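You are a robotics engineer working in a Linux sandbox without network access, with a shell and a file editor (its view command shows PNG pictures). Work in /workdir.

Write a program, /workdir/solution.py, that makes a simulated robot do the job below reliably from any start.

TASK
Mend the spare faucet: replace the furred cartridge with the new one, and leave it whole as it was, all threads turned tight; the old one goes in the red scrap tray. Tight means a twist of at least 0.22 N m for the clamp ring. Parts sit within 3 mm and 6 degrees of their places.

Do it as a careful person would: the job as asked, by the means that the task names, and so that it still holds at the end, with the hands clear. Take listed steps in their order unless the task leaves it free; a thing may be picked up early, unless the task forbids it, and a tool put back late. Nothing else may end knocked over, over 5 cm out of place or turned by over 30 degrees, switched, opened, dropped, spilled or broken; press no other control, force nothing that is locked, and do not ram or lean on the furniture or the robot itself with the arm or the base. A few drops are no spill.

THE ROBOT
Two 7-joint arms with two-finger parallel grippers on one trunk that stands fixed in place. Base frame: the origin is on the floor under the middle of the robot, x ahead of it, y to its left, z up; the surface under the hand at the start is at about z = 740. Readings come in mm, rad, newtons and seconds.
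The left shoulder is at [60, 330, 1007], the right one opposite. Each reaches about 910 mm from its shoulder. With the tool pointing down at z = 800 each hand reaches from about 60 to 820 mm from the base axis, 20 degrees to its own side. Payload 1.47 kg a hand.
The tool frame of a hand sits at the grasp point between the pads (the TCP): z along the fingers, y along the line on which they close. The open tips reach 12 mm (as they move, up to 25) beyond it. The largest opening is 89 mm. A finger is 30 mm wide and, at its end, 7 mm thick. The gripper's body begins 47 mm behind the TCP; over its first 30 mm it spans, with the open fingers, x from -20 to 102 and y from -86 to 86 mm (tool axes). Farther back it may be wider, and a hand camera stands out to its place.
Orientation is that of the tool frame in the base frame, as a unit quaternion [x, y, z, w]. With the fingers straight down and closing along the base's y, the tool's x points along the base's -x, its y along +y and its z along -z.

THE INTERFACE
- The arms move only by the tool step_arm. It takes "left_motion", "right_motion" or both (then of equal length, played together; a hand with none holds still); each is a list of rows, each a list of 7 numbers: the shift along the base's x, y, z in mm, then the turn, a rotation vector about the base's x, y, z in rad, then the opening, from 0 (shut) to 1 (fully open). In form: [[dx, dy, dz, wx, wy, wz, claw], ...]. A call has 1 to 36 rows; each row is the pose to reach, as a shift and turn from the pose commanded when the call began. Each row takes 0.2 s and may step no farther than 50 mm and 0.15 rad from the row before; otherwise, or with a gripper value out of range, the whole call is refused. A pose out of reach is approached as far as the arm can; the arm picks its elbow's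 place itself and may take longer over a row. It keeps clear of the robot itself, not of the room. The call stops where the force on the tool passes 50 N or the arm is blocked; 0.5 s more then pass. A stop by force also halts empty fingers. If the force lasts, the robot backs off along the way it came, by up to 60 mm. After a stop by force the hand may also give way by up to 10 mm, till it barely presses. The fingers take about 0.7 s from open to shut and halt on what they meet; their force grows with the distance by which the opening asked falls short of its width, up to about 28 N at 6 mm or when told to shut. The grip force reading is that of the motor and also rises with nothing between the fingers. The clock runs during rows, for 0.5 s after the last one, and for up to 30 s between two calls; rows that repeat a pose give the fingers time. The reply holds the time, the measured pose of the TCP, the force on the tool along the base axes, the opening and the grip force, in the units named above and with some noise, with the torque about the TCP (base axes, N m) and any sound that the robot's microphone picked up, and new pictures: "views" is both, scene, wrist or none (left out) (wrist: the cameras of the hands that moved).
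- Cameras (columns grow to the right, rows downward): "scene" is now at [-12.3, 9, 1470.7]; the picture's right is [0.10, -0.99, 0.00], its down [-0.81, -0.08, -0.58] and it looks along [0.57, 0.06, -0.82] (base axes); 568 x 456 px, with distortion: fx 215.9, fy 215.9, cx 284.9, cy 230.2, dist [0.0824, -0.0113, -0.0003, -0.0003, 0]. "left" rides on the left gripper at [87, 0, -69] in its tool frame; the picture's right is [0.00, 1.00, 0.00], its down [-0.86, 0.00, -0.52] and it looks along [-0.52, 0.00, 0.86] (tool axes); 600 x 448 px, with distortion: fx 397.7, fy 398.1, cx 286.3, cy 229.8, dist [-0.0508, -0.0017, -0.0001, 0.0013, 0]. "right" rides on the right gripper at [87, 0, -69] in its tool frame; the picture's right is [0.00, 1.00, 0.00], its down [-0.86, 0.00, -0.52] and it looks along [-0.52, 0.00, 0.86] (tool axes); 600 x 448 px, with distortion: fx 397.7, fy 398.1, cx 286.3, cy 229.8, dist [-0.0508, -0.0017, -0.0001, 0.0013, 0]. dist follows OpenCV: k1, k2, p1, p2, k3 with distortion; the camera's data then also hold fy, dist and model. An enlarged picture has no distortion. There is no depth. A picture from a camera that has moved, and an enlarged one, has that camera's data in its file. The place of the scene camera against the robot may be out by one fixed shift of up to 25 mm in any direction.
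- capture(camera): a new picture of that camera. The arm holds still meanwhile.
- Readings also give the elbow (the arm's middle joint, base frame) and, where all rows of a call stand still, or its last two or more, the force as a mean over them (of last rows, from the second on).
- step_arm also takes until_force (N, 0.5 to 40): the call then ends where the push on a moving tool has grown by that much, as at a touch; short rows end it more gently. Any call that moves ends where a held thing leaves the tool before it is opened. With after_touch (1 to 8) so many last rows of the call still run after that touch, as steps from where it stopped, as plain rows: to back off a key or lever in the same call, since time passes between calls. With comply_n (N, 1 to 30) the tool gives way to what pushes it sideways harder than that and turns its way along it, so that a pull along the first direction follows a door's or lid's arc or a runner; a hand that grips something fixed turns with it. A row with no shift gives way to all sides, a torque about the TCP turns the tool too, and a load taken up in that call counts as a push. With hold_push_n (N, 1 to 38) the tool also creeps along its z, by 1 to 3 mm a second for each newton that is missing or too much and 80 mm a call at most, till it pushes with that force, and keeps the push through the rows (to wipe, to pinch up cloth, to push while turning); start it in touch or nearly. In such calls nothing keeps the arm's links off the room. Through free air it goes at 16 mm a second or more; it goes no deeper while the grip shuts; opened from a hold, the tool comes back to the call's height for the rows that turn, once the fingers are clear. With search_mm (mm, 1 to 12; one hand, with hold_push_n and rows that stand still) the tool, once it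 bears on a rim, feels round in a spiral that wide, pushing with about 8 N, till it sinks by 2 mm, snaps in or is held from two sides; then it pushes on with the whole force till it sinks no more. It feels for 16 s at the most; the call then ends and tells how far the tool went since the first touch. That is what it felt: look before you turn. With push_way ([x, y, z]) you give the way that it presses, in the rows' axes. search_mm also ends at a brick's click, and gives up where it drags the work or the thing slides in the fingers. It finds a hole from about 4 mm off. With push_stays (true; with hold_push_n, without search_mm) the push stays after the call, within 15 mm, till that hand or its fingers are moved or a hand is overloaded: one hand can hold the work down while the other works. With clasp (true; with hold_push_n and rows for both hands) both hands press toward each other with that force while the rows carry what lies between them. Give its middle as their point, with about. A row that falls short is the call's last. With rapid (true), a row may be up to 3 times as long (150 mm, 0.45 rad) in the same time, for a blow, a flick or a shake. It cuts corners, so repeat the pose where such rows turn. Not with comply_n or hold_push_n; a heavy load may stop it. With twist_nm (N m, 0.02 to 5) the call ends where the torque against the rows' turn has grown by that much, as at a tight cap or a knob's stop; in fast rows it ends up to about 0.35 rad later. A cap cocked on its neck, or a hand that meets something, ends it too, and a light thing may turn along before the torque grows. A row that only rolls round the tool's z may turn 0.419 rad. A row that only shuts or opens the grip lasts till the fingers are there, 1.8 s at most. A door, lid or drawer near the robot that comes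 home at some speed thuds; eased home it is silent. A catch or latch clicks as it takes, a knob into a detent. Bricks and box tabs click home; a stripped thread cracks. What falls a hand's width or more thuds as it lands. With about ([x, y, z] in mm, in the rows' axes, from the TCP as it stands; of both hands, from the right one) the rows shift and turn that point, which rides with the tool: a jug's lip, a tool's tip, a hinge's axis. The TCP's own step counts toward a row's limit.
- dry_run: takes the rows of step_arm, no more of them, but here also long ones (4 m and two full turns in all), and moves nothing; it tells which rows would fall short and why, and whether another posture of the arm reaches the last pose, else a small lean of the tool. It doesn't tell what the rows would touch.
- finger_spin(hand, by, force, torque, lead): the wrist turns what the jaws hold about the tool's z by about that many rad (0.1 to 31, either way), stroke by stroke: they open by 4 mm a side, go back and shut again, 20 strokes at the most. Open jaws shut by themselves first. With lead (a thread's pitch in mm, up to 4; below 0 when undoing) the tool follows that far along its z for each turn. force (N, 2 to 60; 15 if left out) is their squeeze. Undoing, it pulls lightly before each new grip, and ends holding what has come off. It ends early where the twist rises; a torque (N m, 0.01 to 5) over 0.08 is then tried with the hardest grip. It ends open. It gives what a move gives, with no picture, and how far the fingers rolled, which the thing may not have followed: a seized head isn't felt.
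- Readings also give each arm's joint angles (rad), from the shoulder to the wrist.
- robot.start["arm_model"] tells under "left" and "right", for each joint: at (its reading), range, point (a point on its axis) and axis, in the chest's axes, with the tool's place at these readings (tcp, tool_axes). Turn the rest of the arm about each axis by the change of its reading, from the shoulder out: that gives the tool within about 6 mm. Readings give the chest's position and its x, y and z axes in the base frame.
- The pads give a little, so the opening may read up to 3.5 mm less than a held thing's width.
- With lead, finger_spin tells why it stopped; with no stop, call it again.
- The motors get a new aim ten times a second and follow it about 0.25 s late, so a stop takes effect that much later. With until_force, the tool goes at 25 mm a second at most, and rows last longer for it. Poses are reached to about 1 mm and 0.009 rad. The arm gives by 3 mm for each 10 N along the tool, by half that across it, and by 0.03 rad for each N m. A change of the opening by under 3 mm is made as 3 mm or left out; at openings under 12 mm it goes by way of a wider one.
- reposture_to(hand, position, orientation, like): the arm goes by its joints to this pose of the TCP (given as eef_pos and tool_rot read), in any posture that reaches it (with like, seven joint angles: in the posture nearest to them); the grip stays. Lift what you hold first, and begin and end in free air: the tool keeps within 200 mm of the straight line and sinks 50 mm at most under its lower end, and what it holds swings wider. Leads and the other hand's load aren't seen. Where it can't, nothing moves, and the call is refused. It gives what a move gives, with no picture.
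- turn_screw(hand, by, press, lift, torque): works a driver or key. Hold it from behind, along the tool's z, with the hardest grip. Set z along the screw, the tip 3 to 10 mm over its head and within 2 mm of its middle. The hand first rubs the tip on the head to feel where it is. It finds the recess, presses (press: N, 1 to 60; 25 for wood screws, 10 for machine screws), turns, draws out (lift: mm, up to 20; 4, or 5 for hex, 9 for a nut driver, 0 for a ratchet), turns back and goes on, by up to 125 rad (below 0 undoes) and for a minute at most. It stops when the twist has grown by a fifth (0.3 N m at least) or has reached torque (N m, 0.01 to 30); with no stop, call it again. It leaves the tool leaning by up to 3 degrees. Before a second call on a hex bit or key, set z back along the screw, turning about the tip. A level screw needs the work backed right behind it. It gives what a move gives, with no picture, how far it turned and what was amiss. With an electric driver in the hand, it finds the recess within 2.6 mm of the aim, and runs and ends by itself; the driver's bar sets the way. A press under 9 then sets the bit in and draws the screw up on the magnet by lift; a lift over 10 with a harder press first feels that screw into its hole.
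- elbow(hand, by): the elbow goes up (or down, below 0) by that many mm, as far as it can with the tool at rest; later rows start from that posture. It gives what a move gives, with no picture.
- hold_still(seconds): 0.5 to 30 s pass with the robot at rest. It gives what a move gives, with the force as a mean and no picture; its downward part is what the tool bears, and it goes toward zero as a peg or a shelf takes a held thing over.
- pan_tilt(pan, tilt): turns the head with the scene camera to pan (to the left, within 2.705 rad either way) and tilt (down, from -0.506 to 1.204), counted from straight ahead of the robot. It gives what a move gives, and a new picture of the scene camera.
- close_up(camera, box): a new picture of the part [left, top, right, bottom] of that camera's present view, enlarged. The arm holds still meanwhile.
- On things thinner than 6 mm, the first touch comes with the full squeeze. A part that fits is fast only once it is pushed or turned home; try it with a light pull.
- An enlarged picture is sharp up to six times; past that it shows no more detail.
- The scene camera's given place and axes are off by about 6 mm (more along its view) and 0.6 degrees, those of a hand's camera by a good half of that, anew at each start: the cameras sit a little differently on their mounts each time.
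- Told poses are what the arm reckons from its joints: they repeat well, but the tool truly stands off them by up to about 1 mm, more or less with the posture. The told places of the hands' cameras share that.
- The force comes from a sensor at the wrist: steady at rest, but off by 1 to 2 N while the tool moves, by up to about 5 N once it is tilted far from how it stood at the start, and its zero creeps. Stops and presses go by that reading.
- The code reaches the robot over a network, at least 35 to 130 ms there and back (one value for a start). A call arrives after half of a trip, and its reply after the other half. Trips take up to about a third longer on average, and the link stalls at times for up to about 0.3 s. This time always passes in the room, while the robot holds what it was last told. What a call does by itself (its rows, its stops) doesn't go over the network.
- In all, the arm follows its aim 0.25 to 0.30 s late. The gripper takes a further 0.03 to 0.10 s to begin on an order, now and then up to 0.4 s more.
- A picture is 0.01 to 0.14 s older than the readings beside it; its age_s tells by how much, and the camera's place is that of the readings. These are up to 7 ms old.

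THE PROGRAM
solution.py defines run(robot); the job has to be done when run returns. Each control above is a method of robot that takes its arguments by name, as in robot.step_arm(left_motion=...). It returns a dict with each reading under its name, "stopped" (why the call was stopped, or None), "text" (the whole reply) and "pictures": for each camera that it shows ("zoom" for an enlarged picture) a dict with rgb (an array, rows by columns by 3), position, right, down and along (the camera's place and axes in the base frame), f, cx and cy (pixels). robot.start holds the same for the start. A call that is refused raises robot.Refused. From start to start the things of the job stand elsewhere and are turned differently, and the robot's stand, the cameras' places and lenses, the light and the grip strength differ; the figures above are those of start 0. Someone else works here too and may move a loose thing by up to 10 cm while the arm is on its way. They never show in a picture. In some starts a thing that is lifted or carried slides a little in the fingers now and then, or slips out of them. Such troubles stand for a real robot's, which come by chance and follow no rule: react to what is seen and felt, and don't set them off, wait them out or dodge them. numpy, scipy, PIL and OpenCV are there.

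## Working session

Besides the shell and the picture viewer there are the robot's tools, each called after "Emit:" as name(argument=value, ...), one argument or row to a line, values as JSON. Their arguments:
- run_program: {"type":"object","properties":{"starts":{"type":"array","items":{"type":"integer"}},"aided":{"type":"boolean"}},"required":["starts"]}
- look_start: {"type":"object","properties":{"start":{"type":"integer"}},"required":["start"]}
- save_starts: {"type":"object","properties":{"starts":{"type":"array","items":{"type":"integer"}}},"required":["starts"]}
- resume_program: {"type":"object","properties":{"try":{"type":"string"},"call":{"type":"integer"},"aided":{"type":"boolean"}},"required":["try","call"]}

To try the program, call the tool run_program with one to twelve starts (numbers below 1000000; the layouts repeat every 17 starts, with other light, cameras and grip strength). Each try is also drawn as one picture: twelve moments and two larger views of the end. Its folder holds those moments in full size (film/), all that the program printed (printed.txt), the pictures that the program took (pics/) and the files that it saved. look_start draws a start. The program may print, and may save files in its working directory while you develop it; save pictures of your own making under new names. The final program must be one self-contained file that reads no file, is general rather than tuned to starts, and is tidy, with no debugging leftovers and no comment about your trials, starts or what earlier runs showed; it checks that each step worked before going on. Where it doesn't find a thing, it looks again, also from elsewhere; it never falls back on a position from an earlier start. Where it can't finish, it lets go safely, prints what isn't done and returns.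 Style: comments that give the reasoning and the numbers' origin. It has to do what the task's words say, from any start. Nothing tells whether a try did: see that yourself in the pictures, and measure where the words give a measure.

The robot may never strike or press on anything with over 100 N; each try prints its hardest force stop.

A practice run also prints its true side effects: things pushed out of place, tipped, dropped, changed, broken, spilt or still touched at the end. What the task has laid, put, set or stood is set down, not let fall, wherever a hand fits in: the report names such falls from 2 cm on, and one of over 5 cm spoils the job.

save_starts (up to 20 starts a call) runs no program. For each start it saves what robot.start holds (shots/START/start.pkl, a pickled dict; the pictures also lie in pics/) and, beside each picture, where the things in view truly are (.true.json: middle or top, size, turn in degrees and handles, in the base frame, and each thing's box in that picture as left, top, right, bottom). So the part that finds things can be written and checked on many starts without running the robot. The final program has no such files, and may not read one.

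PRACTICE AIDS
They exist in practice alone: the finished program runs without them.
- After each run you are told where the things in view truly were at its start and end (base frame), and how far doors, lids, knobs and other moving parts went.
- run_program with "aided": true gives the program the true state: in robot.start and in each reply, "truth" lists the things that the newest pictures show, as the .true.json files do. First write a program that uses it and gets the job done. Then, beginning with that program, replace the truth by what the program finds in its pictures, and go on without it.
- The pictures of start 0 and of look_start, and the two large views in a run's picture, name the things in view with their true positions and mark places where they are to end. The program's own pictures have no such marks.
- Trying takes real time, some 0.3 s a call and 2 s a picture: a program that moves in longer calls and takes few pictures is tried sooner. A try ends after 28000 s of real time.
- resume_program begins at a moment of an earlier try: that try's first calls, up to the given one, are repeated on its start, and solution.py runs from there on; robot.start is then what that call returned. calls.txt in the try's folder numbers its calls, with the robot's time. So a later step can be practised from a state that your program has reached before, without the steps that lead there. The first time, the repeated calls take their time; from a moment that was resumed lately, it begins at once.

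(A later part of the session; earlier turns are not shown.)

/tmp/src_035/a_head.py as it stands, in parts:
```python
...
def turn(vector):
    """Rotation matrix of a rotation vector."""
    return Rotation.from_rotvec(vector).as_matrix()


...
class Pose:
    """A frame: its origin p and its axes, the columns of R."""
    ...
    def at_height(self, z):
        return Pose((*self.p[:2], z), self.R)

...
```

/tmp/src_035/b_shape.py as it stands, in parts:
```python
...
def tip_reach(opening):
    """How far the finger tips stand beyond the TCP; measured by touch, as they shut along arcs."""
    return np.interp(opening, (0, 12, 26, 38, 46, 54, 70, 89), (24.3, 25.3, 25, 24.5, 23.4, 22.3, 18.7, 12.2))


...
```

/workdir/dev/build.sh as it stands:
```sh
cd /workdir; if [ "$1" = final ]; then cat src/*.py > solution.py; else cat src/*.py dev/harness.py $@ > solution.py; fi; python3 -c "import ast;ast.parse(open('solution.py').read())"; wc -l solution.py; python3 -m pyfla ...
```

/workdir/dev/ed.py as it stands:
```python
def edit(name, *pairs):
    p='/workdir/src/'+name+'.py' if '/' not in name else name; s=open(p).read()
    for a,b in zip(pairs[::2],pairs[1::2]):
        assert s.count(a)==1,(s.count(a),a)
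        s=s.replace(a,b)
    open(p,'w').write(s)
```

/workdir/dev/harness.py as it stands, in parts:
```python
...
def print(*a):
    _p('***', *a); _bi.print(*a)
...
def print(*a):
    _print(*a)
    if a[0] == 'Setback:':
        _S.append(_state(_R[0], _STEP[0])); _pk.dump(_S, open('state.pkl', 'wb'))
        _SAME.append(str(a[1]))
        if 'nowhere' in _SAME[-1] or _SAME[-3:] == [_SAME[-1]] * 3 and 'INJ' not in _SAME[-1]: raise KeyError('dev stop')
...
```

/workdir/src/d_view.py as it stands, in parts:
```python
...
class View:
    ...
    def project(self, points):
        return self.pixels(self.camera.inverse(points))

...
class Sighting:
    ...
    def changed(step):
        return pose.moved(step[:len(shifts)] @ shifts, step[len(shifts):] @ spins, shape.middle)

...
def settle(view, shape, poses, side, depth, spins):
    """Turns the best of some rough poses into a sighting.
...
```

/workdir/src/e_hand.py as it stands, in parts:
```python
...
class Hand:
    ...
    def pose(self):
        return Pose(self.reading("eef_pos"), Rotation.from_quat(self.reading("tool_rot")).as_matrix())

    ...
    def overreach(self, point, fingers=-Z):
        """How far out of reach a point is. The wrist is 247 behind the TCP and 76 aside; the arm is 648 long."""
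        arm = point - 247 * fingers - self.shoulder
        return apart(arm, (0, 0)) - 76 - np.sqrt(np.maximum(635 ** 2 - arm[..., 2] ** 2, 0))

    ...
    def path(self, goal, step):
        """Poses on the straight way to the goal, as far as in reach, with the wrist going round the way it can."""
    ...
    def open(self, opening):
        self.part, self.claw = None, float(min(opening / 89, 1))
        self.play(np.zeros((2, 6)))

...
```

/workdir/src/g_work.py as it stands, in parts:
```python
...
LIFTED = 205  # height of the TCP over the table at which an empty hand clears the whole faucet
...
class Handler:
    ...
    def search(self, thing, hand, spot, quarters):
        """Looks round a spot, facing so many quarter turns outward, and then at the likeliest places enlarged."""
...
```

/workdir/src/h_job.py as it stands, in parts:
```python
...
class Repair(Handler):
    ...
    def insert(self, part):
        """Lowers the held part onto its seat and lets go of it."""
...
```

```bash
cd /workdir; cat src/h_job.py; cat dev/harness.py; cat dev/odd.sh
```

```text
# ----------------------------------------------------------------------------------------- the job

class Repair(Handler):
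    def __init__(self, robot):
        super().__init__(robot)
        # Seats and resting heights were measured by touch. The cartridge is held by its neck, over the bore's rim.
        cartridge = dict(shape=CARTRIDGE, rests=(ON_FOOT, ON_SIDE), width=25, tips=38, seat=66,
                         handles=[(0, 0, 17), (0, 0, 4), (0, 0, 53)])
        any_way = (ON_FOOT, ON_TOP, ON_SIDE)
        self.old = Part("furred cartridge", hue=BRASS, taker="left", **cartridge)
        self.new = Part("new cartridge", hue=BLUE, **cartridge)
        self.ring = Part("clamp ring", RING, BRASS, any_way, width=47, seat=90, proud=4, pitch=1.5,
                         handles=[(0, 0, 8)])
        self.dome = Part("dome cover", DOME, None, any_way, width=54, seat=88, proud=1.5, press=31,
                         handles=[(0, 0, 10)])
        self.lever = Part("lever", LEVER, None, LEVER_RESTS, width=38, seat=124, proud=1, press=0,
                          handles=[(56, 0, 22), (0, 0, 14), (38, 0, 22), (76, 0, 22)])
        self.tray = Thing("scrap tray", TRAY, RED)
        self.things += [self.old, self.new, self.ring, self.dome, self.lever, self.tray]
        self.faucet.build([self.old, self.ring, self.dome, self.lever])

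    def steps(self):
        parts = (self.lever, self.dome, self.ring)
        return ([("find the faucet", self.survey),
                 ("find the scrap tray", partial(self.find, self.tray, self.left)),
                 ("find the new cartridge", partial(self.find, self.new, self.right))]
                + [(f"take off the {part.name}", partial(self.take_off, part)) for part in (*parts, self.old)]
                + [("put the furred cartridge in the scrap tray", self.scrap)]
                + [(f"fit the {part.name}", partial(self.mount, part)) for part in (self.new, *parts[::-1])]
                + [("see that the furred cartridge is still in the tray", self.scrap),
                   ("take the hands away", partial(self.go_home, *self.hands))])

    def insist(self, step):
        """Every step begins by looking at how things stand, so after a setback it can simply be begun again."""
        for self.setbacks in range(7):
            try:
                if self.setbacks:
                    self.link("hold_still", seconds=2)  # what has fallen comes to rest
                    self.regroup()
                step()
                return True
            except (Setback, ValueError, cv2.error) as setback:  # a useless picture may leave nothing to compute with
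                print("Setback:", setback)
        return False

    def let_go(self):
        """Leaves the hands empty and clear; if no place is found for a part, it is set down where it is."""
        if not self.insist(self.regroup):
            for hand in self.hands:
                with suppress(Setback):
                    if hand.part:
                        hand.feel(hand.pose.at_height(self.bench.level))
                    hand.open(hand.opening + SPARE)
                    hand.back_off()

    # ---- getting to know the place

    def survey(self):
        self.view_table()
        self.find(self.faucet, self.right)
        self.touch_table()
        self.calibrate_right()
        self.find(self.faucet, self.right)
        self.calibrate_left()
        self.view_table(anchor=self.faucet)

    def touch_table(self):
        hand, bench = self.right, self.bench
        spots = bench.places(bench.free, 10)
        gaps = np.minimum(room(bench.free), room(self.relief(CELL) < bench.level + 50) - 70)[cells_of(spots)]
        spot = spots[np.argmax(np.minimum(gaps, 80) - np.maximum(hand.overreach(spots) + 50, 0)
                               - 0.05 * apart(spots, self.faucet.spot) + self.whim(len(spots)))]
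        goal = Pose(spot + tip_reach(0) * Z, facing(hand.usual))
        self.travel(hand, goal.moved(30 * Z))
        hand.open(0)
        if not hand.feel(goal.moved(-25 * Z)):
            raise Setback("the table isn't where it was expected")
        # The arm gives by 0.3 mm for each newton.
        bench.level = hand.pose.p[2] - tip_reach(0) + 0.3 * hand.reading("ft_force")[2]
        self.faucet.pose = self.faucet.pose.at_height(bench.level)

    def sight_lever(self, hand, pose):
        """The lever on the faucet, as an uncalibrated camera sees it from this pose of the hand."""
        self.hover(hand, pose)
        lever = self.faucet.pose.moved(self.lever.seat * Z)
        view = self.look(hand, self.faucet, lever(LEVER.middle), 65)
        sighting = settle(view, LEVER, [lever], 2 * hand.doubt, hand.doubt + 4, Z)
        if not self.lever.is_in(view, sighting):
            raise Setback("the lever isn't on the faucet where it was seen")
        return view, sighting.pose

    def calibrate_right(self):
        """Views from opposite sides show the camera's shift, views from near and far its turn."""
        hand, top = self.right, self.faucet.pose(self.faucet.shape.cloud[:, 2].max() * Z)
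        views = [(0, (0, 0, 60)), (0, (50, 20, 150)), (np.pi, (-40, 25, 150)), (np.pi, (0, 0, 60))]
        seen = [self.sight_lever(hand, Pose(top + shift, facing(hand.usual + about))) for about, shift in views]
        correction, misfit = camera_correction(*zip(*seen), self.bench.level + self.lever.seat)
        if misfit > 0.7:  # three times the usual
            raise Setback("the views of the lever don't agree")
        hand.correction, hand.doubt = correction, 0

    def calibrate_left(self):
        """The left hand needs less precision; one look at the lever, whose place is now known, will do."""
        hand, lever = self.left, self.faucet.pose((self.lever.seat * Z))
        view, seen = self.sight_lever(hand, Pose(lever + (-20, 90, 100), facing(-hand.usual)))
        hand.correction, hand.doubt = hand.correction.moved((lever - seen.p) @ view.told.R), 0

    # ---- taking apart

    def regrip(self, ring, centre, wrist):
        """Takes the ring afresh, about its axis, with the last joint at this angle."""
        hand = self.right
        hand.open(ring.width + 17)
        hand.spin(hand.wrist - wrist)
        hand.move(Pose(centre, facing(hand.heading)))
        hand.grip(ring.width)

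    def unscrew(self, ring):
        """Turns the gripped ring in strokes over the wrist's range until a light pull lifts it."""
        hand, centre, rise = self.right, self.right.pose.p, ring.pitch * 4.9 / (2 * np.pi)
        for _ in range(7):  # the thread has about three turns, which take four strokes
            self.regrip(ring, centre, 2.4)
            if hand.spin(4.9, rise, 0.3, twist_nm=0.9):
                raise Setback("the clamp ring doesn't turn")
            centre = centre + rise * Z
            if not hand.move(hand.pose.moved(8 * Z), 1, until_force=5):
                ring.pose = Pose(hand.pose.p - ring.grasp().p, ring.pose.R)
                return
        raise Setback("the clamp ring doesn't come off")

    def take(self, hand, part):
        """Finds a part and takes it up, with this hand if it reaches. Returns the hand that has it."""
        self.find(part, hand)
        hand = self.nearer(hand, part.pose(part.shape.middle))
        self.grip(hand, part)
        if part.pitch and self.faucet.seats(part):
            self.unscrew(part)
        self.lift(hand, part)
        return hand

    def take_off(self, part):
        if part in self.faucet.parts:
            self.find(self.faucet, self.right)
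            self.faucet.build(self.faucet.parts[:-1])
            part.pose = self.faucet.pose.moved(part.seat * Z)
        self.set_down(self.take(self.right, part))

    def fetch(self, hand, part, suits):
        """Ends with the part in this hand in a way that suits; each round that doesn't leaves it better placed."""
        for _ in range(5):
            holder = self.take(hand, part)
            if holder is hand and suits():
                return
            if holder is hand and (hand.pose @ hand.held).tilt > np.pi / 4 and self.hand_over():
                holder = self.left
            self.set_down(holder)
        raise Setback(f"no good hold was found on the {part.name}")

    def scrapped(self):
        """Looks whether the furred cartridge is in the tray, clear of its walls' tops."""
        self.find(self.tray, self.left)
        self.find(self.old, self.left)
        x, y, z = self.tray.pose.inverse(self.old.pose(CARTRIDGE.cloud)).T
        return abs(x.mean()) < 60 and abs(y.mean()) < 70 and z.min() < 10

    def scrap(self):
        if not self.scrapped():
            self.fetch(self.left, self.old, lambda: True)
            self.set_down(self.left, self.tray.pose(4 * Z))
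            if not self.scrapped():
                raise Setback("the furred cartridge isn't in the tray")

    # ---- building up

    def holds_well(self):
        """Whether the right hand has its part about in the grasp by which it is mounted."""
        hand = self.right
        grasp = hand.held.inverse
        straight = hand.part.shape.round or abs(attitude(grasp.R)[0]) < 20 * DEG
        return straight and grasp.R[2, 2] < -np.cos(12 * DEG) and apart(grasp(15 * Z), (0, 0)) < 8

    def insert(self, part):
        """Lowers the held part onto its seat and lets go of it."""
        hand, faucet = self.right, self.faucet
        self.travel(hand, hand.pose)
        self.find(faucet, hand)
        seat = faucet.pose((part.seat + part.proud) * Z)
        goal, seen = self.bring(hand, lambda: Pose(seat, self.axes_to_rest(hand, faucet.pose.yaw)))
        if not seen or not self.holds_well():
            raise Setback(f"the {part.name} has shifted in the fingers")
        self.link.snapped = False
        if not hand.feel(goal.moved(-6 * Z)):
            raise Setback(f"the {part.name} met no seat")
        # Heights are seen to 2 mm. The clearances are 0.5 to 1.5 mm, and a rim holds a part up by 5 mm or more.
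        if hand.pose.p[2] > goal.p[2] + 3.5:
            hand.play(np.zeros((3, 6)), hold_push_n=8, search_mm=3, push_way=[0, 0, -1])
        if hand.pose.p[2] > goal.p[2] + 3.5:
            raise Setback(f"the {part.name} doesn't go down to its seat")
        part.pose = hand.pose @ hand.held
        hand.open(part.width + SPARE)

    def tighten(self, ring):
        """Screws the ring down until the twist rises, then by small steps to well over the 0.22 N m asked for."""
        hand = self.right
        centre = self.faucet.pose((ring.seat + ring.proud) * Z) + ring.grasp().p
        drop = ring.pitch * 4.4 / (2 * np.pi)
        for stroke in range(9):
            self.regrip(ring, centre - min(stroke * drop, ring.proud - 1) * Z, -2.4)
            if hand.spin(-4.4, -drop - 1, 0.2, twist_nm=0.15):  # 1 mm more presses it into the thread with 3 N
                firm = 0
                for _ in range(12):
                    hand.spin(-0.04)
                    firm += hand.reading("torque")[2] > 0.38  # a reading is good to 0.1, so two are wanted
                    if firm == 2:
                        hand.open(ring.width + 17)
                        return
        raise Setback("the clamp ring doesn't get tight")

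    def press(self, part):
        """Presses a part home with the finger tips on its top, as it would slide through a grip."""
        hand = self.right
        top = part.seat + part.proud + part.shape.cloud[:, 2].max()
        goal = Pose(self.faucet.pose((top + tip_reach(part.press)) * Z), facing(hand.heading))
        hand.move(goal.moved(8 * Z), 10)
        hand.open(part.press)
        if not hand.feel(goal.moved(-8 * Z)):
            raise Setback(f"the {part.name} isn't there to be pressed")
        for force in (26, 32):  # push fits take up to 24 N
            if not self.link.snapped:
                hand.play(np.zeros((10, 6)), hold_push_n=force)
        hand.back_off()
        if not self.link.snapped:
            raise Setback(f"the {part.name} wasn't heard to snap on")

    def inspect(self, part):
        """Checks a part against its seat, with some margin to the 6 degrees that are allowed."""
        part.pose = seat = self.faucet.pose.moved(part.seat * Z)
        self.find(part, self.right)
        off = seat.inverse @ part.pose
        if np.linalg.norm(off.p) > 3 or off.tilt > 5 * DEG or not part.shape.round and abs(off.yaw) > 3.5 * DEG:
            raise Setback(f"the {part.name} doesn't sit right")

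    def mount(self, part):
        self.fetch(self.right, part, self.holds_well)
        self.insert(part)
        if part.pitch:
            self.tighten(part)
        if part.press is not None:
            self.press(part)
        self.inspect(part)
        self.faucet.build(self.faucet.parts + [part])


def run(robot):
    repair = Repair(robot)
    steps = repair.steps()
    while steps and repair.insist(steps[0][1]):
        del steps[0]
    if steps:
        repair.let_go()
        print("Not done:", "; ".join(name for name, _ in steps))


# ================================================================== development harness (not in the final file)
import pickle as _pk, time as _tm, traceback as _tb, builtins as _bi
np.set_printoptions(precision=1, suppress=True, linewidth=200)
_log = open('log.txt', 'w'); _T = {}; _D = []; _R = [None]
_N = {'lever': 'faucet lever', 'faucet': 'spare faucet'}
def _p(*a):
    t = _R[0].link.now['time'] if _R[0] else 0
    _log.write(f'[{t:.0f}] ' + ' '.join(str(x) for x in a) + '\n'); _log.flush()
def print(*a):
    _p('***', *a); _bi.print(*a)
_call = Link.__call__
def _lc(self, control, **k):
    r = _call(self, control, **k)
    for t in r.get('truth', []) or []: _T[t['name']] = t
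    h = [l for l in r['text'].split('\n') if l.startswith('heard') or 'reach' in l or 'search' in l.lower()]
    if h: _p('   ', control, h)
    if r.get('stopped') and 'until_force' not in k and 'twist_nm' not in k: _p('   STOP', r['stopped'][:150])
    return r
Link.__call__ = _lc
def _err(thing, pose):
    t = _T.get(_N.get(thing.name, thing.name))
    if not t or pose is None: return ''
    if 'centre' not in t: return f"err {pose(4 * Z) - t['top']} yaw {(pose.yaw / DEG - t['yaw'] + 90) % 180 - 90:.1f}"
    m = np.array([35, 0, 50.]) if thing.name == 'faucet' else thing.shape.middle
    s = f"err {pose(m) - t['centre']} tilt {pose.tilt / DEG:.1f}/{t['tilt']}"
    return s + ('' if thing.shape.round else f" yaw {wrap(pose.yaw - t['yaw'] * DEG) / DEG:.1f}")
_Q = []
_isin = Thing.is_in
def _ii(self, view, s):
    r = _isin(self, view, s); _Q.append(f'{s.quality:.2f}/{s.count}' + ('' if r else f'!c{view.share_of(self.hue, self.shape, s.pose):.2f}')); return r
Thing.is_in = _ii
def _wrap(cls, name, after):
    f = getattr(cls, name)
    def g(self, *a, **k):
        t0 = _tm.process_time(); n = len(_Q)
        r = f(self, *a, **k)
        _p(name, after(self, r, *a, **k), *_Q[n:], f'cpu {_tm.process_time() - t0:.1f}'); del _Q[n:]
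        return r
    setattr(cls, name, g)
_wrap(Handler, 'confirm', lambda s, r, th, h: f'{th.name} {r} {th.pose.p if th.pose else ""} {_err(th, th.pose)} q {np.round(h.reading("joint angles")[:3], 1)}')
_wrap(Handler, 'search', lambda s, r, th, h, sp, hd: f'{th.name} at {sp[:2]} {hd:.0f} {r} {_err(th, th.pose)}')
_wrap(Handler, 'measure', lambda s, r, h, onlooker=None: f'{h.part.name} {"ONLOOKER" if onlooker else ""} {r} tcp-in-part {h.held.inverse.p} lean {180 - h.held.tilt / DEG:.1f} {_err(h.part, h.pose @ h.held)}')
_wrap(Handler, 'grip', lambda s, r, h, p: f'{h.side} {p.name} at {h.pose.p} hd {h.heading / DEG:.0f} lean {180 - h.pose.tilt / DEG:.0f} w {h.opening} spare {h.spare}')
_wrap(Handler, 'set_down', lambda s, r, h, sp=None: f'{h.side} at {h.pose.p}')
_LT = [0]
_wrap(Handler, 'lift', lambda s, r, h, p: _LT.__setitem__(0, s.link.now['time']) or f'{p.name} {h.pose.p}')
_play0 = Hand.play
def _pl(self, steps, **o):
    p0, t0, part = self.pose.p, self.link.now['time'], self.part
    try: return _play0(self, steps, **o)
    except Setback as e:
        if 'slipped' in str(e): _p('SLIP', part.name, 'from', p0, 'to', self.pose.p, 'planned', np.array(steps)[-1][:3], f'call began {t0 - _LT[0]:.1f} s after lift, lasted {self.link.now["time"] - t0:.1f}', self.link.now.get('stopped'))
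        raise
Hand.play = _pl
_wrap(Handler, 'hand_over', lambda s, r: f'{r}')
_wrap(Repair, 'touch_table', lambda s, r: f'{s.bench.level:.2f} at {s.right.pose.p} F {s.right.reading("ft_force")}')
_wrap(Repair, 'calibrate_right', lambda s, r: f'{s.right.correction.p}')
_wrap(Repair, 'calibrate_left', lambda s, r: f'{s.left.correction.p}')
_wrap(Repair, 'unscrew', lambda s, r, p: f'{s.right.pose.p}')
_wrap(Repair, 'insert', lambda s, r, p: f'{p.name} off seat {s.faucet.pose.inverse(p.pose.p) - p.seat * Z}')
_wrap(Repair, 'tighten', lambda s, r, p: f'wrist {s.right.wrist}')
_wrap(Repair, 'press', lambda s, r, p: f'{p.name} {s.right.pose.p}')
def _insp(s, r, p):
    o = s.faucet.pose.moved(p.seat * Z).inverse @ p.pose
    return f'{p.name} off {o.p} tilt {o.tilt / DEG:.1f} yaw {o.yaw / DEG:.1f}'
_wrap(Repair, 'inspect', _insp)
_look = Handler.look
def _lk(self, hand, thing, point, radius):
    v = _look(self, hand, thing, point, radius)
    import sys
    _D.append(dict(tag=sys._getframe(1).f_code.co_name, name=thing.name, t=self.link.now['time'], side=hand.side, w=hand.opening,
                   tool=(hand.pose.p, hand.pose.R), corr=(hand.correction.p, hand.correction.R), depth=v.depth.astype(np.float16), point=point,
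                   prior=(lambda p: p and (p.p, p.R))(hand.pose @ hand.held if thing is hand.part else thing.pose), truth=dict(_T),
                   faucet=self.faucet.pose and (self.faucet.pose.p, self.faucet.pose.R), parts=[p.name for p in self.faucet.parts],
                   pic=dict(position=v.told.p, right=v.told.R[:, 0], down=v.told.R[:, 1], along=v.told.R[:, 2], f=v.f[0], fy=v.f[1], cx=v.centre[0], cy=v.centre[1],
                            rgb=cv2.imencode('.png', v.rgb)[1].tobytes())))
    return v
Handler.look = _lk
_init = Repair.__init__
def _ri(self, robot):
    _init(self, robot); _R[0] = self
Repair.__init__ = _ri
_run = run
def run(robot):
    try:
        (globals().get('experiment') or _run)(robot)
    except Exception:
        _p('EXC', _tb.format_exc()); _bi.print('EXC', _tb.format_exc()[-300:])
    _p('END cpu', _tm.process_time())
    _pk.dump(_D, open('data.pkl', 'wb'))


# ---- state at each setback, for resume_program
import os as _os
_S = []
def _pp(p): return p and (p.p, p.R)
def _state(j, step):
    return dict(t=j.link.now['time'], step=step, start=_T0[0], level=j.bench.level, shift=j.bench.shift, first=j.bench.first, free=j.bench.free, table=j.bench.table,
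                parts=[p.name for p in j.faucet.parts], things={t.name: (_pp(t.pose), t.spot) for t in j.things}, setbacks=j.setbacks,
                hands={h.side: (_pp(h.correction), h.doubt, h.claw, h.spare, h.part and h.part.name, _pp(h.held)) for h in j.hands})
_T0 = [None]; _STEP = [0]
_insist = Repair.insist
def _ins(self, step):
    if _T0[0] is None: _T0[0] = {k: v for k, v in self.link.robot.start.items() if k != 'truth'}
    r = _insist(self, step); _STEP[0] += 1
    return r
Repair.insist = _ins
_print = print
def print(*a):
    _print(*a)
    if a[0] == 'Setback:':
        _S.append(_state(_R[0], _STEP[0])); _pk.dump(_S, open('state.pkl', 'wb'))
        _SAME.append(str(a[1]))
        if 'nowhere' in _SAME[-1] or _SAME[-3:] == [_SAME[-1]] * 3 and 'INJ' not in _SAME[-1]: raise KeyError('dev stop')
_SAME = []
def _restore(robot, run, t):
    s = min(_pk.load(open(f'/workdir/runs/{run}/state.pkl', 'rb')), key=lambda s: abs(s['t'] - t))
    class Fake: start = s['start']
    j = Repair(Fake); j.link.robot, j.link.now = robot, robot.start; _T0[0] = s['start']; _STEP[0] = s['step']
    N = {t.name: t for t in j.things}; P = lambda p: p and Pose(*p)
    j.faucet.build([N[n] for n in s['parts']])
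    for n, (p, spot) in s['things'].items(): N[n].pose, N[n].spot = P(p), spot
    for h in j.hands:
        c, h.doubt, h.claw, h.spare, n, held = s['hands'][h.side]; h.correction, h.part, h.held = P(c), n and N[n], P(held)
    b = j.bench; b.level, b.shift, b.first, b.free, b.table = (s[k] for k in ('level', 'shift', 'first', 'free', 'table'))
    return j, s
def _go_on(j, s, count=99):
    j.insist(j.regroup); _STEP[0] = s['step']
    for name, step in j.steps()[s['step']:s['step'] + count]:
        if not j.insist(step): return _p('FAILED', name)
_lookouts = Handler.lookouts
def _lo(self, thing):
    import itertools
    return itertools.islice(_lookouts(self, thing), 14)
Handler.lookouts = _lo
for d in /workdir/runs/$1_*; do echo == $(basename $d); grep '\*\*\*\|SLIP\|False\|hand_over\|EXC\|STOP\|ONLOOK\|thud\|crack' $d/log.txt | cut -c1-230;  grep 'measure ' $d/log.txt | grep -v 'tcp-in-part \[ *-\?[012]\.[0-9]* *-\?[012]\.[0-9]* *\(2[1-8]\|6[1-5]\)' | cut -c1-200; done
```

```bash
cd /workdir; grep -n "" runs/039_start116/log.txt | sed -n 1,80p | cut -c1-220
```

```text
1:[20] search faucet at [590.  -8.] 1 True err [-1.4  2.8  3.4] tilt 0.0/0 yaw -0.3 0.59/1116 cpu 5.7
2:[27] confirm faucet True [603.   -5.8 742.3] err [-1.6  2.2  2.3] tilt 0.0/0 yaw -0.3 q [ 0.7  0.6 -0.2] 0.64/992 cpu 0.7
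3:[37] touch_table 740.38 at [450.6 110.8 764.5] F [-0.1, -0.1, 0.6] cpu 0.0
4:[54] calibrate_right [1.8 1.8 5.2] 0.78/441 0.79/433 0.68/326 0.72/394 cpu 1.0
5:[61] confirm faucet True [604.9  -8.5 740.1] err [ 0.1 -0.5  0.1] tilt 0.0/0 yaw -0.6 q [ 0.6  0.6 -0.1] 0.60/889 0.61/858 cpu 1.1
6:[71] calibrate_left [ 1.9  0.  -2.1] 0.69/400 cpu 0.3
7:[84] search scrap tray at [589.  295.3] 1 True err [-4.8 -1.9 -3.9] yaw 0.2 0.72/326 cpu 1.7
8:[87] confirm scrap tray True [569.  287.1 739.2] err [-3.  -2.9 -0.8] yaw 0.0 q [ 0.6  0.3 -0.6] 0.95/326 cpu 0.2
9:[96] confirm faucet True [604.4  -8.8 739.3] err [-0.4 -0.8 -0.7] tilt 0.0/0 yaw -0.6 q [ 0.6  0.6 -0.1] 0.61/848 cpu 0.7
10:[99] search new cartridge at [ 633.8 -309. ] 1 True err [-0.5  0.1  0.1] tilt 0.0/0 0.63/294 cpu 6.3
11:[106] confirm new cartridge True [ 616.4 -303.3  743.7] err [-0.6 -0.3 -0.3] tilt 0.0/0 q [ 0.3  0.4 -0.3] 0.66/294 cpu 0.2
12:[110] confirm faucet True [604.6  -8.2 740.2] err [-0.2 -0.2  0.2] tilt 0.0/0 yaw -0.6 q [ 0.6  0.6 -0.1] 0.61/861 cpu 0.7
13:[112] confirm lever True [604.9  -8.3 863.8] err [ 0.1 -0.3 -0.2] tilt 0.0/0 yaw -0.6 q [ 0.6  0.5 -0.1] 0.77/424 cpu 1.4
14:[118] grip right lever at [604.9  -7.8 891.1] hd -90 lean 0 w 37.8 spare 22 cpu 0.1
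15:[120]     step_arm ['heard: pop']
16:[120] lift lever [605.2  -8.3 911.1] cpu 0.0
17:[130] measure lever  True tcp-in-part [-0.7 -0.2 27.2] lean 0.5 err [ 0.3 -0.3 -0.4] tilt 0.5/0 yaw 0.9 0.57/244 cpu 1.6
18:[139] set_down right at [479.6 132.9 797.5] cpu 1.7
19:[145] confirm faucet True [605.3  -9.2 739.5] err [ 0.7 -1.2 -0.5] tilt 0.0/0 yaw -0.4 q [ 0.6  0.6 -0.1] 0.57/762 cpu 0.5
20:[147] confirm dome cover True [605.1  -8.2 828.7] err [ 0.1 -0.2  0.2] tilt 0.0/0 q [ 0.6  0.6 -0.1] 0.76/181 cpu 0.2
21:[156] grip right dome cover at [604.9  -8.  852.4] hd -90 lean 0 w 54.4 spare 22 cpu 0.2
22:[158]     step_arm ['heard: pop']
23:[158] lift dome cover [604.8  -7.9 872.5] cpu 0.0
24:[169] measure dome cover  True tcp-in-part [-0.9 -0.1 24.8] lean 0.7 err [-0.1 -0.6 -0.1] tilt 0.9/0 0.50/240 cpu 0.3
25:[176] set_down right at [ 490.3 -209.1  794.8] cpu 0.4
26:[183] confirm faucet True [604.8  -8.6 739.3] err [ 0.2 -0.6 -0.7] tilt 0.0/0 yaw -0.3 q [ 0.6  0.6 -0.1] 0.57/832 cpu 0.5
27:[186] confirm clamp ring True [605.1  -7.6 831.3] err [0.1 0.4 1.3] tilt 0.0/0 q [ 0.6  0.6 -0.1] 0.60/154 cpu 0.2
28:[192] grip right clamp ring at [604.8  -7.8 856.5] hd -90 lean 0 w 47.4 spare 22 cpu 0.2
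29:[242] unscrew [604.6  -7.9 869.7] cpu 0.1
30:[244] lift clamp ring [605.5  -7.5 889.7] cpu 0.0
31:[257] measure clamp ring  True tcp-in-part [ 0.3 -0.7 26.3] lean 0.4 err [0.1 0.4 0.6] tilt 0.3/0 0.61/235 cpu 0.4
32:[265] set_down right at [ 709.8 -469.3  796.6] cpu 0.5
33:[272] confirm faucet True [604.8  -8.7 739.6] err [ 0.1 -0.7 -0.4] tilt 0.0/0 yaw -0.5 q [0.5 0.6 0. ] 0.64/899 cpu 0.5
34:[274] confirm furred cartridge True [605.   -8.4 806.5] err [-0.  -0.4  0.5] tilt 0.0/0 q [0.5 0.6 0. ] 0.69/244 cpu 0.2
35:[279] grip right furred cartridge at [604.8  -8.  869.8] hd -90 lean 0 w 25.0 spare 22 cpu 0.3
36:[281] lift furred cartridge [605.3  -8.4 889.6] cpu 0.0
37:[289] measure furred cartridge  True tcp-in-part [-0.5 -0.  63.4] lean 0.7 err [-0.3 -0.6  0.9] tilt 0.7/0 0.58/214 cpu 0.4
38:[296] set_down right at [550.2 130.9 834.7] cpu 0.5
39:[308] confirm scrap tray True [569.1 287.  739.5] err [-2.9 -3.  -0.5] yaw 0.0 q [ 0.6  0.3 -0.5] 0.92/326 cpu 0.2
40:[313] confirm furred cartridge True [547.5 128.8 740.4] err [-3.5 -2.2  0.4] tilt 0.0/0 q [ 0.8  0.3 -0.4] 0.63/302 0.64/302 cpu 0.4
41:[315] confirm furred cartridge True [547.3 129.  740.4] err [-3.7 -2.   0.4] tilt 0.0/0 q [ 0.8  0.3 -0.4] 0.63/306 cpu 0.2
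42:[322] grip left furred cartridge at [547.5 129.2 804. ] hd 90 lean 0 w 25.0 spare 22 cpu 0.3
43:[323] lift furred cartridge [547.6 129.4 823.8] cpu 0.0
44:[327] measure furred cartridge  True tcp-in-part [ 0.   1.8 63. ] lean 0.9 err [-3.1 -2.6  0.6] tilt 0.7/0 0.68/229 cpu 0.4
45:[337] set_down left at [571.  287.3 838.4] cpu 0.5
46:[341] confirm scrap tray True [569.2 290.3 734.4] err [-2.8  0.3 -5.6] yaw 0.2 q [ 0.6  0.3 -0.5] 0.79/326 0.78/326 cpu 0.3
47:[342] confirm furred cartridge True [568.8 285.9 744.8] err [-3.2 -3.2  0.8] tilt 0.0/0 q [ 0.6  0.3 -0.5] 0.62/301 cpu 0.2
48:[342] *** Setback: the furred cartridge isn't in the tray
49:[362] confirm scrap tray True [567.7 289.7 737.4] err [-4.3 -0.3 -2.6] yaw 0.2 q [ 0.6  0.3 -0.6] 0.80/326 cpu 0.2
50:[363] confirm furred cartridge True [568.8 285.9 744.9] err [-3.2 -3.2  0.9] tilt 0.0/0 q [ 0.6  0.3 -0.6] 0.63/303 cpu 0.2
51:[375] confirm new cartridge True [ 616.9 -303.   744.3] err [-0.1  0.   0.3] tilt 0.0/0 q [ 0.4  0.4 -0.4] 0.66/295 cpu 0.3
52:[381] grip right new cartridge at [ 616.7 -302.4  807.2] hd -90 lean 0 w 25.0 spare 22 cpu 0.4
53:[383] lift new cartridge [ 616.7 -302.5  827.6] cpu 0.0
54:[390] confirm faucet True [604.8  -8.2 740.6] err [ 0.2 -0.2  0.6] tilt 0.0/0 yaw -0.3 q [ 0.7  0.6 -0.3] 0.76/620 cpu 0.4
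55:[392] measure new cartridge  True tcp-in-part [-0.5  1.  63. ] lean 0.1 err [ 0.4 -0.7 -0.3] tilt 0.1/0 0.61/217 cpu 0.4
56:[402] insert new cartridge off seat [ 0.6  1.  -0.3] cpu 0.8
57:[407] confirm new cartridge True [605.6  -8.  807.2] err [ 0.6 -0.   1.2] tilt 0.0/0 q [ 0.7  0.6 -0.2] 0.63/246 cpu 0.2
58:[407] inspect new cartridge off [-0.2  0.8  0.6] tilt 0.0 yaw -0.0 cpu 0.2
59:[414] confirm clamp ring True [ 710.  -470.2  740.4] err [ 0.  -0.2  0.4] tilt 0.0/0 q [ 0.   0.9 -0.4] 0.62/246 cpu 0.2
60:[423] grip right clamp ring at [ 710.4 -470.4  765.2] hd -90 lean 0 w 46.7 spare 22 cpu 0.1
61:[425] lift clamp ring [ 709.8 -470.2  785.1] cpu 0.0
62:[435] confirm faucet True [605.2  -8.1 738.7] err [ 0.6 -0.1 -1.3] tilt 0.0/0 yaw -0.2 q [ 0.7  0.5 -0.3] 0.48/902 cpu 0.4
63:[437] measure clamp ring  True tcp-in-part [-0.   0.2 25.3] lean 0.3 err [ 0.  -0.4  0.4] tilt 0.3/0 0.51/238 cpu 0.4
64:[448] insert clamp ring off seat [ 0.2 -0.4  5.5] cpu 0.8
65:[507] tighten wrist -0.707 cpu 0.1
66:[512] confirm clamp ring True [605.   -8.  831.4] err [-0.  -0.   1.4] tilt 0.0/0 q [ 0.7  0.6 -0.2] 0.57/153 cpu 0.2
67:[512] inspect clamp ring off [-0.1 -0.2  2.7] tilt 0.0 yaw -0.0 cpu 0.2
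68:[516] confirm dome cover True [ 490.7 -209.7  740.4] err [-0.3  0.3  0.9] tilt 0.0/0 q [ 0.6  0.1 -0.3] 0.65/243 cpu 0.2
69:[525] grip right dome cover at [ 491.  -209.4  764.1] hd -90 lean 0 w 54.4 spare 22 cpu 0.2
70:[527] lift dome cover [ 490.7 -209.   784.2] cpu 0.0
71:[535] confirm faucet True [604.6  -8.2 739.5] err [ 0.1 -0.2 -0.5] tilt 0.0/0 yaw -0.3 q [ 0.7  0.5 -0.3] 0.51/782 cpu 0.5
72:[537] measure dome cover  True tcp-in-part [-0.2 -0.1 24.2] lean 0.3 err [0.6 0.2 0.3] tilt 0.5/0 0.54/238 cpu 0.4
73:[549] insert dome cover off seat [0.2 0.4 1.8] cpu 1.0
74:[557]     step_arm ['heard: snap']
75:[558] press dome cover [604.6  -8.1 892.2] cpu 0.0
76:[563] confirm dome cover True [604.8  -8.2 828.7] err [-0.2 -0.2  0.2] tilt 0.0/0 q [ 0.7  0.6 -0.2] 0.76/181 cpu 0.2
77:[563] inspect dome cover off [0.1 0.1 1.2] tilt 0.0 yaw -0.0 cpu 0.2
78:[567] confirm lever True [480.3 133.1 740.4] err [0.1 0.1 0.4] tilt 0.0/0 yaw 0.8 q [ 0.9  0.6 -0.1] 0.69/429 cpu 1.3
79:[577] grip right lever at [480.  133.7 767. ] hd -90 lean 0 w 37.8 spare 22 cpu 0.1
80:[579] lift lever [480.4 133.7 787.3] cpu 0.0
```

```bash
cd /workdir; python3 - <<'E'
import glob,re,numpy as np
from collections import defaultdict
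D=defaultdict(list)
for f in sorted(glob.glob('runs/03[89]_*/log.txt')):
    lvl=None; fz=None
    for l in open(f):
        m=re.search(r'touch_table ([\d.]+)',l)
        if m: lvl=float(m[1]); D['level'].append([lvl-740])
        m=re.search(r'confirm faucet True \[(.*?)\] err \[(.*?)\].*yaw (\S+)',l)
        if m and lvl: fz=float(m[1].split()[2]); D['faucet err'].append([*map(float,m[2].split()),float(m[3])])
        m=re.search(r'inspect (.*) off \[(.*?)\] tilt (\S+) yaw (\S+)',l)
        if m:
            o=list(map(float,m[2].split())); D['inspect '+m[1]].append(o+[np.linalg.norm(o),o[2]+fz-lvl,float(m[3]),float(m[4])])
        m=re.search(r'insert (.*) off seat \[(.*?)\]',l)
        if m:
            o=list(map(float,m[2].split())); D['insert '+m[1]].append(o+[o[2]+fz-lvl])
        m=re.search(r'confirm scrap tray True \[(.*?)\] err \[(.*?)\]',l)
        if m: D['tray'].append(list(map(float,m[2].split())))
np.set_printoptions(precision=2,suppress=True,linewidth=200)
for k,v in D.items():
    v=np.array(v); print(k,len(v)); print('   mean',v.mean(0),'\n   sd  ',v.std(0),'\n   min ',v.min(0),'\n   max ',v.max(0))
E
```

```text
level 24
   mean [0.26] 
   sd   [0.4] 
   min  [-0.77] 
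   max  [1.39]
faucet err 240
   mean [-0.01  0.15  0.23 -0.04] 
   sd   [0.65 0.71 0.64 0.38] 
   min  [-1.4 -1.3 -2.1 -1. ] 
   max  [1.4 2.2 2.1 1. ]
tray 91
   mean [-0.39  0.33 -1.82] 
   sd   [1.85 1.92 1.85] 
   min  [-11.3  -4.2  -6.1] 
   max  [2.8 4.1 1.6]
insert new cartridge 22
   mean [0.06 0.22 0.34 0.33] 
   sd   [0.29 0.4  0.42 0.4 ] 
   min  [-0.5  -0.4  -0.5  -0.46] 
   max  [0.6  1.   1.1  1.03]
inspect new cartridge 22
   mean [-0.46  0.39  1.05  1.32  1.04  0.    0.  ] 
   sd   [0.35 0.39 0.34 0.35 0.37 0.   0.03] 
   min  [-1.2  -0.5   0.5   0.79  0.35  0.   -0.1 ] 
   max  [0.3  1.1  1.7  1.97 1.87 0.   0.1 ]
insert clamp ring 22
   mean [-0.01 -0.2   4.78  4.85] 
   sd   [0.36 0.43 0.41 0.4 ] 
   min  [-0.8  -0.9   4.    3.82] 
   max  [0.7  1.1  5.5  5.77]
inspect clamp ring 22
   mean [-0.55 -0.15  1.16  1.4   1.22  0.05  0.  ] 
   sd   [0.33 0.37 0.62 0.56 0.48 0.23 0.  ] 
   min  [-1.3  -0.6  -0.    0.57  0.37  0.   -0.  ] 
   max  [-0.1   1.    2.7   2.71  2.11  1.1  -0.  ]
insert dome cover 22
   mean [-0.13  0.05  1.74  1.69] 
   sd   [0.23 0.37 0.5  0.44] 
   min  [-0.6  -0.8   0.8   0.87] 
   max  [0.2  0.8  2.7  2.67]
inspect dome cover 22
   mean [-0.01 -0.07  0.76  0.95  0.71  0.    0.  ] 
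   sd   [0.3  0.38 0.44 0.35 0.32 0.   0.02] 
   min  [-0.7  -0.7  -0.1   0.37  0.17  0.    0.  ] 
   max  [0.5  0.9  1.8  1.9  1.47 0.   0.1 ]
insert lever 22
   mean [-0.21  0.04  1.72  1.55] 
   sd   [0.29 0.47 0.59 0.32] 
   min  [-0.7  -1.5   0.8   0.85] 
   max  [0.5  0.7  3.1  2.03]
inspect lever 22
   mean [-0.02 -0.2   0.3   0.8   0.13  0.   -0.18] 
   sd   [0.34 0.54 0.61 0.51 0.41 0.   0.93] 
   min  [-0.9  -1.9  -1.1   0.14 -0.92  0.   -2.1 ] 
   max  [0.4  0.8  1.7  2.12 0.68 0.   1.4 ]
```

```bash
cd /workdir; sed -n 30,110p runs/039_start115/log.txt | cut -c1-220
```

```text
[246] lift clamp ring [676.4 -81.7 887.9] cpu 0.0
[259] measure clamp ring  True tcp-in-part [-0.2  0.6 24.2] lean 0.3 err [-0.3 -0.4  1.4] tilt 0.3/0 0.66/222 cpu 0.4
[266] set_down right at [ 600.4 -490.8  794.8] cpu 0.5
[273] confirm faucet True [676.2 -81.4 740.6] err [-0.2  0.6  0.6] tilt 0.0/0 yaw -0.0 q [0.2 0.8 0.3] 0.61/933 cpu 0.5
[274] confirm furred cartridge True [676.3 -81.5 807.7] err [-0.7  0.5  1.7] tilt 0.0/0 q [0.2 0.8 0.3] 0.65/246 cpu 0.2
[280] grip right furred cartridge at [676.1 -81.3 870.4] hd -90 lean 0 w 24.9 spare 22 cpu 0.3
[281] lift furred cartridge [675.9 -81.6 890.8] cpu 0.0
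[284]     step_arm ['heard: thud']
[284]    STOP stopped in row 6 (right hand): the held thing left the tool; the commanded pose is now the measured one
[284] SLIP furred cartridge from [675.8 -80.4 922.8] to [579.1 -41.4 922.4] planned [-146.    60.6    0.4] call began 1.5 s after lift, lasted 1.6 stopped in row 6 (right hand): the held thing left the tool; the commande
[284] *** Setback: the furred cartridge slipped out of the fingers
[306] confirm faucet True [676.4 -82.  740.6] err [ 0.  -0.   0.6] tilt 0.0/0 yaw -0.0 q [0.3 0.8 0.2] 0.68/746 cpu 0.4
[309] search furred cartridge at [579.4 -41.6] 1 True err [143.4 -22.  129.7] tilt 0.0/90 0.80/55 cpu 8.2
[327] confirm furred cartridge False   q [ 0.5  0.8 -0.3] 0.21/289!c0.58 0.08/309!c0.04 cpu 0.4
[329] search furred cartridge at [579.4 -41.6] -1 False  0.35/260!c0.35 cpu 8.7
[353] search furred cartridge at [568. -55.] 1 False  0.47/119!c0.22 cpu 8.3
[364] search furred cartridge at [568. -55.] 2 True err [ 0.5 -1.   0.1] tilt 90.0/90 0.60/234 cpu 7.7
[377] confirm furred cartridge True [567.3 -52.2 758.1] err [ 0.3 -0.8  0.1] tilt 90.0/90 q [0.4 0.4 0.2] 0.51/235 cpu 0.2
[389] grip right furred cartridge at [550.3 -52.6 770.2] hd 1 lean 0 w 34.4 spare 22 cpu 1.4
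[391] lift furred cartridge [550.1 -52.9 790.7] cpu 0.0
[402] measure furred cartridge  True tcp-in-part [-11.8  -0.7  16. ] lean 89.0 err [ 0.7 -1.1  1.6] tilt 88.8/90 0.66/270 cpu 0.4
[409] set_down right at [519.8 162.2 800.9] cpu 0.6
[426] confirm scrap tray True [680.1 262.2 741.5] err [-1.9 -1.8  1.5] yaw 0.2 q [ 0.2  0.6 -0.2] 0.79/326 cpu 0.3
[431] confirm furred cartridge True [519.1 180.7 759.5] err [-1.2 -0.3  2.5] tilt 90.0/90 q [ 0.5  0.3 -0.1] 0.72/311 cpu 0.3
[432] confirm furred cartridge True [519.2 180.5 759.6] err [-1.2 -0.5  2.6] tilt 90.0/90 q [ 0.5  0.3 -0.1] 0.71/306 cpu 0.2
[446] grip left furred cartridge at [519.6 163.5 772.5] hd 270 lean 0 w 34.0 spare 22 cpu 0.1
[448] lift furred cartridge [519.6 163.7 792.2] cpu 0.0
[452] measure furred cartridge  True tcp-in-part [-13.3  -0.3  15.4] lean 90.9 err [-0.3 -1.7  2. ] tilt 90.7/90 0.64/148 cpu 0.4
[462] set_down left at [679.4 285.7 806.1] cpu 0.4
[471] confirm scrap tray True [680.4 263.7 741.6] err [-1.6 -0.3  1.6] yaw 0.1 q [0.1 0.6 0.1] 0.96/326 cpu 0.2
[472] confirm furred cartridge True [680.1 302.7 763.4] err [-0.8 -0.3  2.3] tilt 90.0/90 q [0.1 0.6 0.1] 0.75/305 cpu 0.2
[482] confirm new cartridge True [ 567.  -293.4  744.1] err [ 0.  -0.4  0.1] tilt 0.0/0 q [ 0.2  0.2 -0.2] 0.68/295 cpu 0.3
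[488] grip right new cartridge at [ 567.7 -293.9  807.4] hd -90 lean 0 w 24.9 spare 22 cpu 0.3
[490] lift new cartridge [ 567.3 -293.9  827.2] cpu 0.0
[497] confirm faucet True [676.4 -81.7 741.2] err [0.  0.3 1.2] tilt 0.0/0 yaw -0.0 q [ 0.4  0.7 -0.1] 0.76/631 cpu 0.3
[498] measure new cartridge  True tcp-in-part [ 0.6 -0.9 62. ] lean 0.1 err [-0.1 -0.1  1.1] tilt 0.1/0 0.64/219 cpu 0.4
[507] insert new cartridge off seat [-0.2  0.1  0.3] cpu 0.8
[514] confirm new cartridge True [676.9 -81.2 808.2] err [-0.1  0.8  2.2] tilt 0.0/0 q [ 0.4  0.8 -0. ] 0.68/245 cpu 0.2
[514] inspect new cartridge off [-0.5  0.5  0.9] tilt 0.0 yaw -0.0 cpu 0.2
[519] confirm clamp ring True [ 600.3 -490.   740.6] err [-0.7  0.   0.6] tilt 0.0/0 q [-0.1  0.5 -0.2] 0.67/248 cpu 0.2
[529] grip right clamp ring at [ 600.9 -489.6  766.2] hd -90 lean 0 w 46.0 spare 22 cpu 0.2
[531] lift clamp ring [ 600.7 -489.6  786.4] cpu 0.0
[540] confirm faucet True [676.7 -81.6 740.6] err [0.2 0.4 0.6] tilt 0.0/0 yaw -0.1 q [ 0.4  0.7 -0. ] 0.60/922 cpu 0.3
[541] measure clamp ring  True tcp-in-part [-0.4 -0.3 25.3] lean 0.6 err [0.2 0.4 1.4] tilt 0.5/0 0.59/226 cpu 0.3
[552] insert clamp ring off seat [-0.  -0.6  4.7] cpu 0.7
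[617] tighten wrist -0.454 cpu 0.1
[622] confirm clamp ring True [676.7 -81.6 831.3] err [-0.3  0.4  1.3] tilt 0.0/0 q [0.4 0.8 0. ] 0.58/150 cpu 0.2
[622] inspect clamp ring off [-0.1  0.   0.6] tilt 0.0 yaw -0.0 cpu 0.2
[629] confirm dome cover True [ 700.2 -470.4  740.6] err [ 0.2 -0.4  1.1] tilt 0.0/0 q [-0.2  0.8 -0.1] 0.74/244 cpu 0.2
[638] *** Setback: the fingers shut to 0 mm instead of 54
[670] confirm dome cover False   q [ 0.2  0.9 -0.6] 0.10/247!c0.00 0.09/245!c0.00 cpu 0.4
[677] confirm faucet True [677.1 -81.8 740.6] err [0.6 0.2 0.6] tilt 0.0/0 yaw -0.1 q [ 0.4  0.8 -0.1] 0.55/855 cpu 0.4
[680] search dome cover at [ 700.2 -470.4] 1 True err [-0.   0.2  1.1] tilt 0.0/0 0.67/241 cpu 5.7
[689] confirm dome cover True [ 755.8 -531.4  740.6] err [-0.3 -0.4  1.1] tilt 0.0/0 q [-0.2  1.1 -0.1] 0.65/242 cpu 0.2
[699] grip right dome cover at [ 755.8 -524.9  768.5] hd -90 lean 18 w 53.2 spare 22 cpu 0.1
[701] lift dome cover [ 755.5 -524.7  788.5] cpu 0.0
[706] measure dome cover  True tcp-in-part [ 3.2 -4.7 27.7] lean 18.0 err [-0.   0.5  0.3] tilt 0.2/0 0.66/208 cpu 0.3
[713] set_down right at [ 640.3 -474.1  798.4] cpu 0.4
[718] confirm dome cover True [ 640.5 -480.8  740.6] err [-0.5 -0.8  1.1] tilt 0.0/0 q [-0.1  0.6 -0.2] 0.70/242 cpu 0.2
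[727] grip right dome cover at [ 640.1 -481.1  764.8] hd -135 lean 0 w 54.3 spare 22 cpu 0.2
[729] lift dome cover [ 640.2 -481.4  784.4] cpu 0.0
[735]     step_arm ['heard: thud']
[735]    STOP stopped in row 4 (right hand): the held thing left the tool; the commanded pose is now the measured one
[735] SLIP dome cover from [ 640.5 -479.9  928.7] to [ 647.8 -411.   931.4] planned [ 36.6 363.1  15.9] call began 5.2 s after lift, lasted 1.3 stopped in row 4 (right hand): the held thing left the tool; the commanded p
[735] *** Setback: the dome cover slipped out of the fingers
[756] confirm faucet True [676.5 -81.8 740.1] err [0.1 0.2 0.1] tilt 0.0/0 yaw -0.1 q [0.4 0.8 0. ] 0.57/859 cpu 0.4
[759] search dome cover at [ 648.2 -410.7] 1 True err [ 0.7 -0.   1.1] tilt 0.0/0 0.56/238 cpu 6.1
[769] confirm dome cover True [ 677.3 -530.7  740.6] err [0.3 0.3 1.1] tilt 0.0/0 q [-0.2  0.8 -0.2] 0.72/243 cpu 0.2
[778] grip right dome cover at [ 677.5 -530.6  765.4] hd -60 lean 0 w 54.0 spare 22 cpu 0.1
[780] lift dome cover [ 676.9 -530.6  784.8] cpu 0.0
[790] confirm faucet True [676.6 -81.5 740.9] err [0.2 0.5 0.9] tilt 0.0/0 yaw -0.1 q [0.3 0.7 0. ] 0.59/800 cpu 0.4
[791] measure dome cover  True tcp-in-part [ 0.4 -0.2 25. ] lean 1.0 err [-0.8  0.1  0.5] tilt 1.0/0 0.54/233 cpu 0.3
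[803] insert dome cover off seat [-0.2  0.   1. ] cpu 0.8
[811]     step_arm ['heard: snap']
[812] press dome cover [676.5 -82.3 893.4] cpu 0.0
[816] confirm dome cover True [676.5 -81.7 829.7] err [-0.5  0.2  1.2] tilt 0.0/0 q [ 0.4  0.7 -0. ] 0.82/179 cpu 0.2
[816] inspect dome cover off [ 0.2 -0.1  0.8] tilt 0.0 yaw 0.0 cpu 0.2
[821] confirm lever True [590.7 102.9 740.6] err [-0.2 -0.1  0.6] tilt 0.0/0 yaw 0.4 q [0.6 0.8 0.1] 0.75/419 cpu 1.3
[831] grip right lever at [590.9 103.  766.8] hd -92 lean 0 w 37.6 spare 22 cpu 0.1
[833] lift lever [590.9 102.7 787.3] cpu 0.0
[841] confirm faucet True [676.6 -81.6 740.6] err [0.2 0.4 0.6] tilt 0.0/0 yaw -0.1 q [ 0.3  0.7 -0. ] 0.59/797 cpu 0.4
```

```bash
cd /workdir; rm -rf /tmp/src_039; cp -r src /tmp/src_039; cat dev/ed.py; python3 - <<'E'
import sys; sys.path.insert(0,'dev')
from ed import edit
edit('g_work','''        if not isinstance(thing, Part):
            return settle(view, shape, [pose], side, depth, Z)
''','''        if not isinstance(thing, Part):  # it stands on the table, whose height is known better than it can be seen
            seen = settle(view, shape, [pose], side, depth, Z)
            return replace(seen, pose=seen.pose.at_height(ground))
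''')
edit('a_head','from dataclasses import dataclass, field','from dataclasses import dataclass, field, replace')
edit('h_job','''        """Looks whether the furred cartridge is in the tray, clear of its walls' tops."""''','''        """Looks whether the furred cartridge is in the tray, nearer to its floor than to its 30 mm rim."""''',
 'z.min() < 10','z.min() < 15')
E
awk 'length > 120 {print FILENAME": "FNR": "length}' src/*.py
```

```text
def edit(name, *pairs):
    p='/workdir/src/'+name+'.py' if '/' not in name else name; s=open(p).read()
    for a,b in zip(pairs[::2],pairs[1::2]):
        assert s.count(a)==1,(s.count(a),a)
        s=s.replace(a,b)
    open(p,'w').write(s)
src/d_view.py: 174: 122
src/e_hand.py: 138: 121
src/g_work.py: 280: 121
```

```bash
cd /workdir; python3 - <<'E'
import sys; sys.path.insert(0,'dev')
from ed import edit
edit('g_work','''        if not isinstance(thing, Part):  # it stands on the table, whose height is known better than it can be seen
            seen = settle(view, shape, [pose], side, depth, Z)
            return replace(seen, pose=seen.pose.at_height(ground))
''','''        if not isinstance(thing, Part):
            return settle(view, shape, [pose], side, depth, Z)
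''',
'''                if np.linalg.norm(thing.pose(focus) - before(focus)) < max(3, radius / 20):
                    return True
''','''                if np.linalg.norm(thing.pose(focus) - before(focus)) < max(3, radius / 20):
                    if not isinstance(thing, Part):  # the table's height is known better than it can be seen
                        thing.pose = thing.pose.at_height(self.bench.level)
                    return True
''',
'''        lacks += [each.overreach(spots + LIFTED * Z) + 20 for each in self.hands if each.side in (hand.side, part.taker)]
''','''        lacks += [each.overreach(spots + LIFTED * Z) + 20
                  for each in self.hands if each.side in (hand.side, part.taker)]
''')
edit('a_head','from dataclasses import dataclass, field, replace','from dataclasses import dataclass, field')
edit('d_view','''        slopes = np.transpose([((view.project(changed(0.1 * unit)(points)) - pixels) * normals).sum(1) for unit in units])
        slopes, misses, step = 10 * slopes / scale, offsets / scale, np.zeros(len(units))
''','''        nudged = np.array([view.project(changed(0.1 * unit)(points)) for unit in units])
        slopes = ((nudged - pixels) * normals).sum(axis=2).T / (0.1 * scale)
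        misses, step = offsets / scale, np.zeros(len(units))
''')
edit('e_hand','''                tips = upright @ Pose((0, between.min() + width / 2, -15 * abs(np.sin(lean))), turn(lean * Y))
                yield tips @ Pose(-tip_reach(width) * Z), width, cost + 150 * crosswise + 15 * abs(off) + 220 * abs(lean)
''','''                tips = upright @ Pose((0, between.min() + width / 2, -15 * abs(np.sin(lean))), turn(lean * Y))
                awkward = 150 * crosswise + 15 * abs(off) + 220 * abs(lean)
                yield tips @ Pose(-tip_reach(width) * Z), width, cost + awkward
''')
E
awk 'length > 120 {print FILENAME": "FNR": "length}' src/*.py; bash dev/build.sh; python3 -m pycodestyle --max-line-length=120 src/a_head.py 2>&1 | head -3; python3 -m vulture --help 2>&1 | head -1
```

```text
1657 solution.py
python3.13: No module named pycodestyle
python3.13: No module named vulture
```

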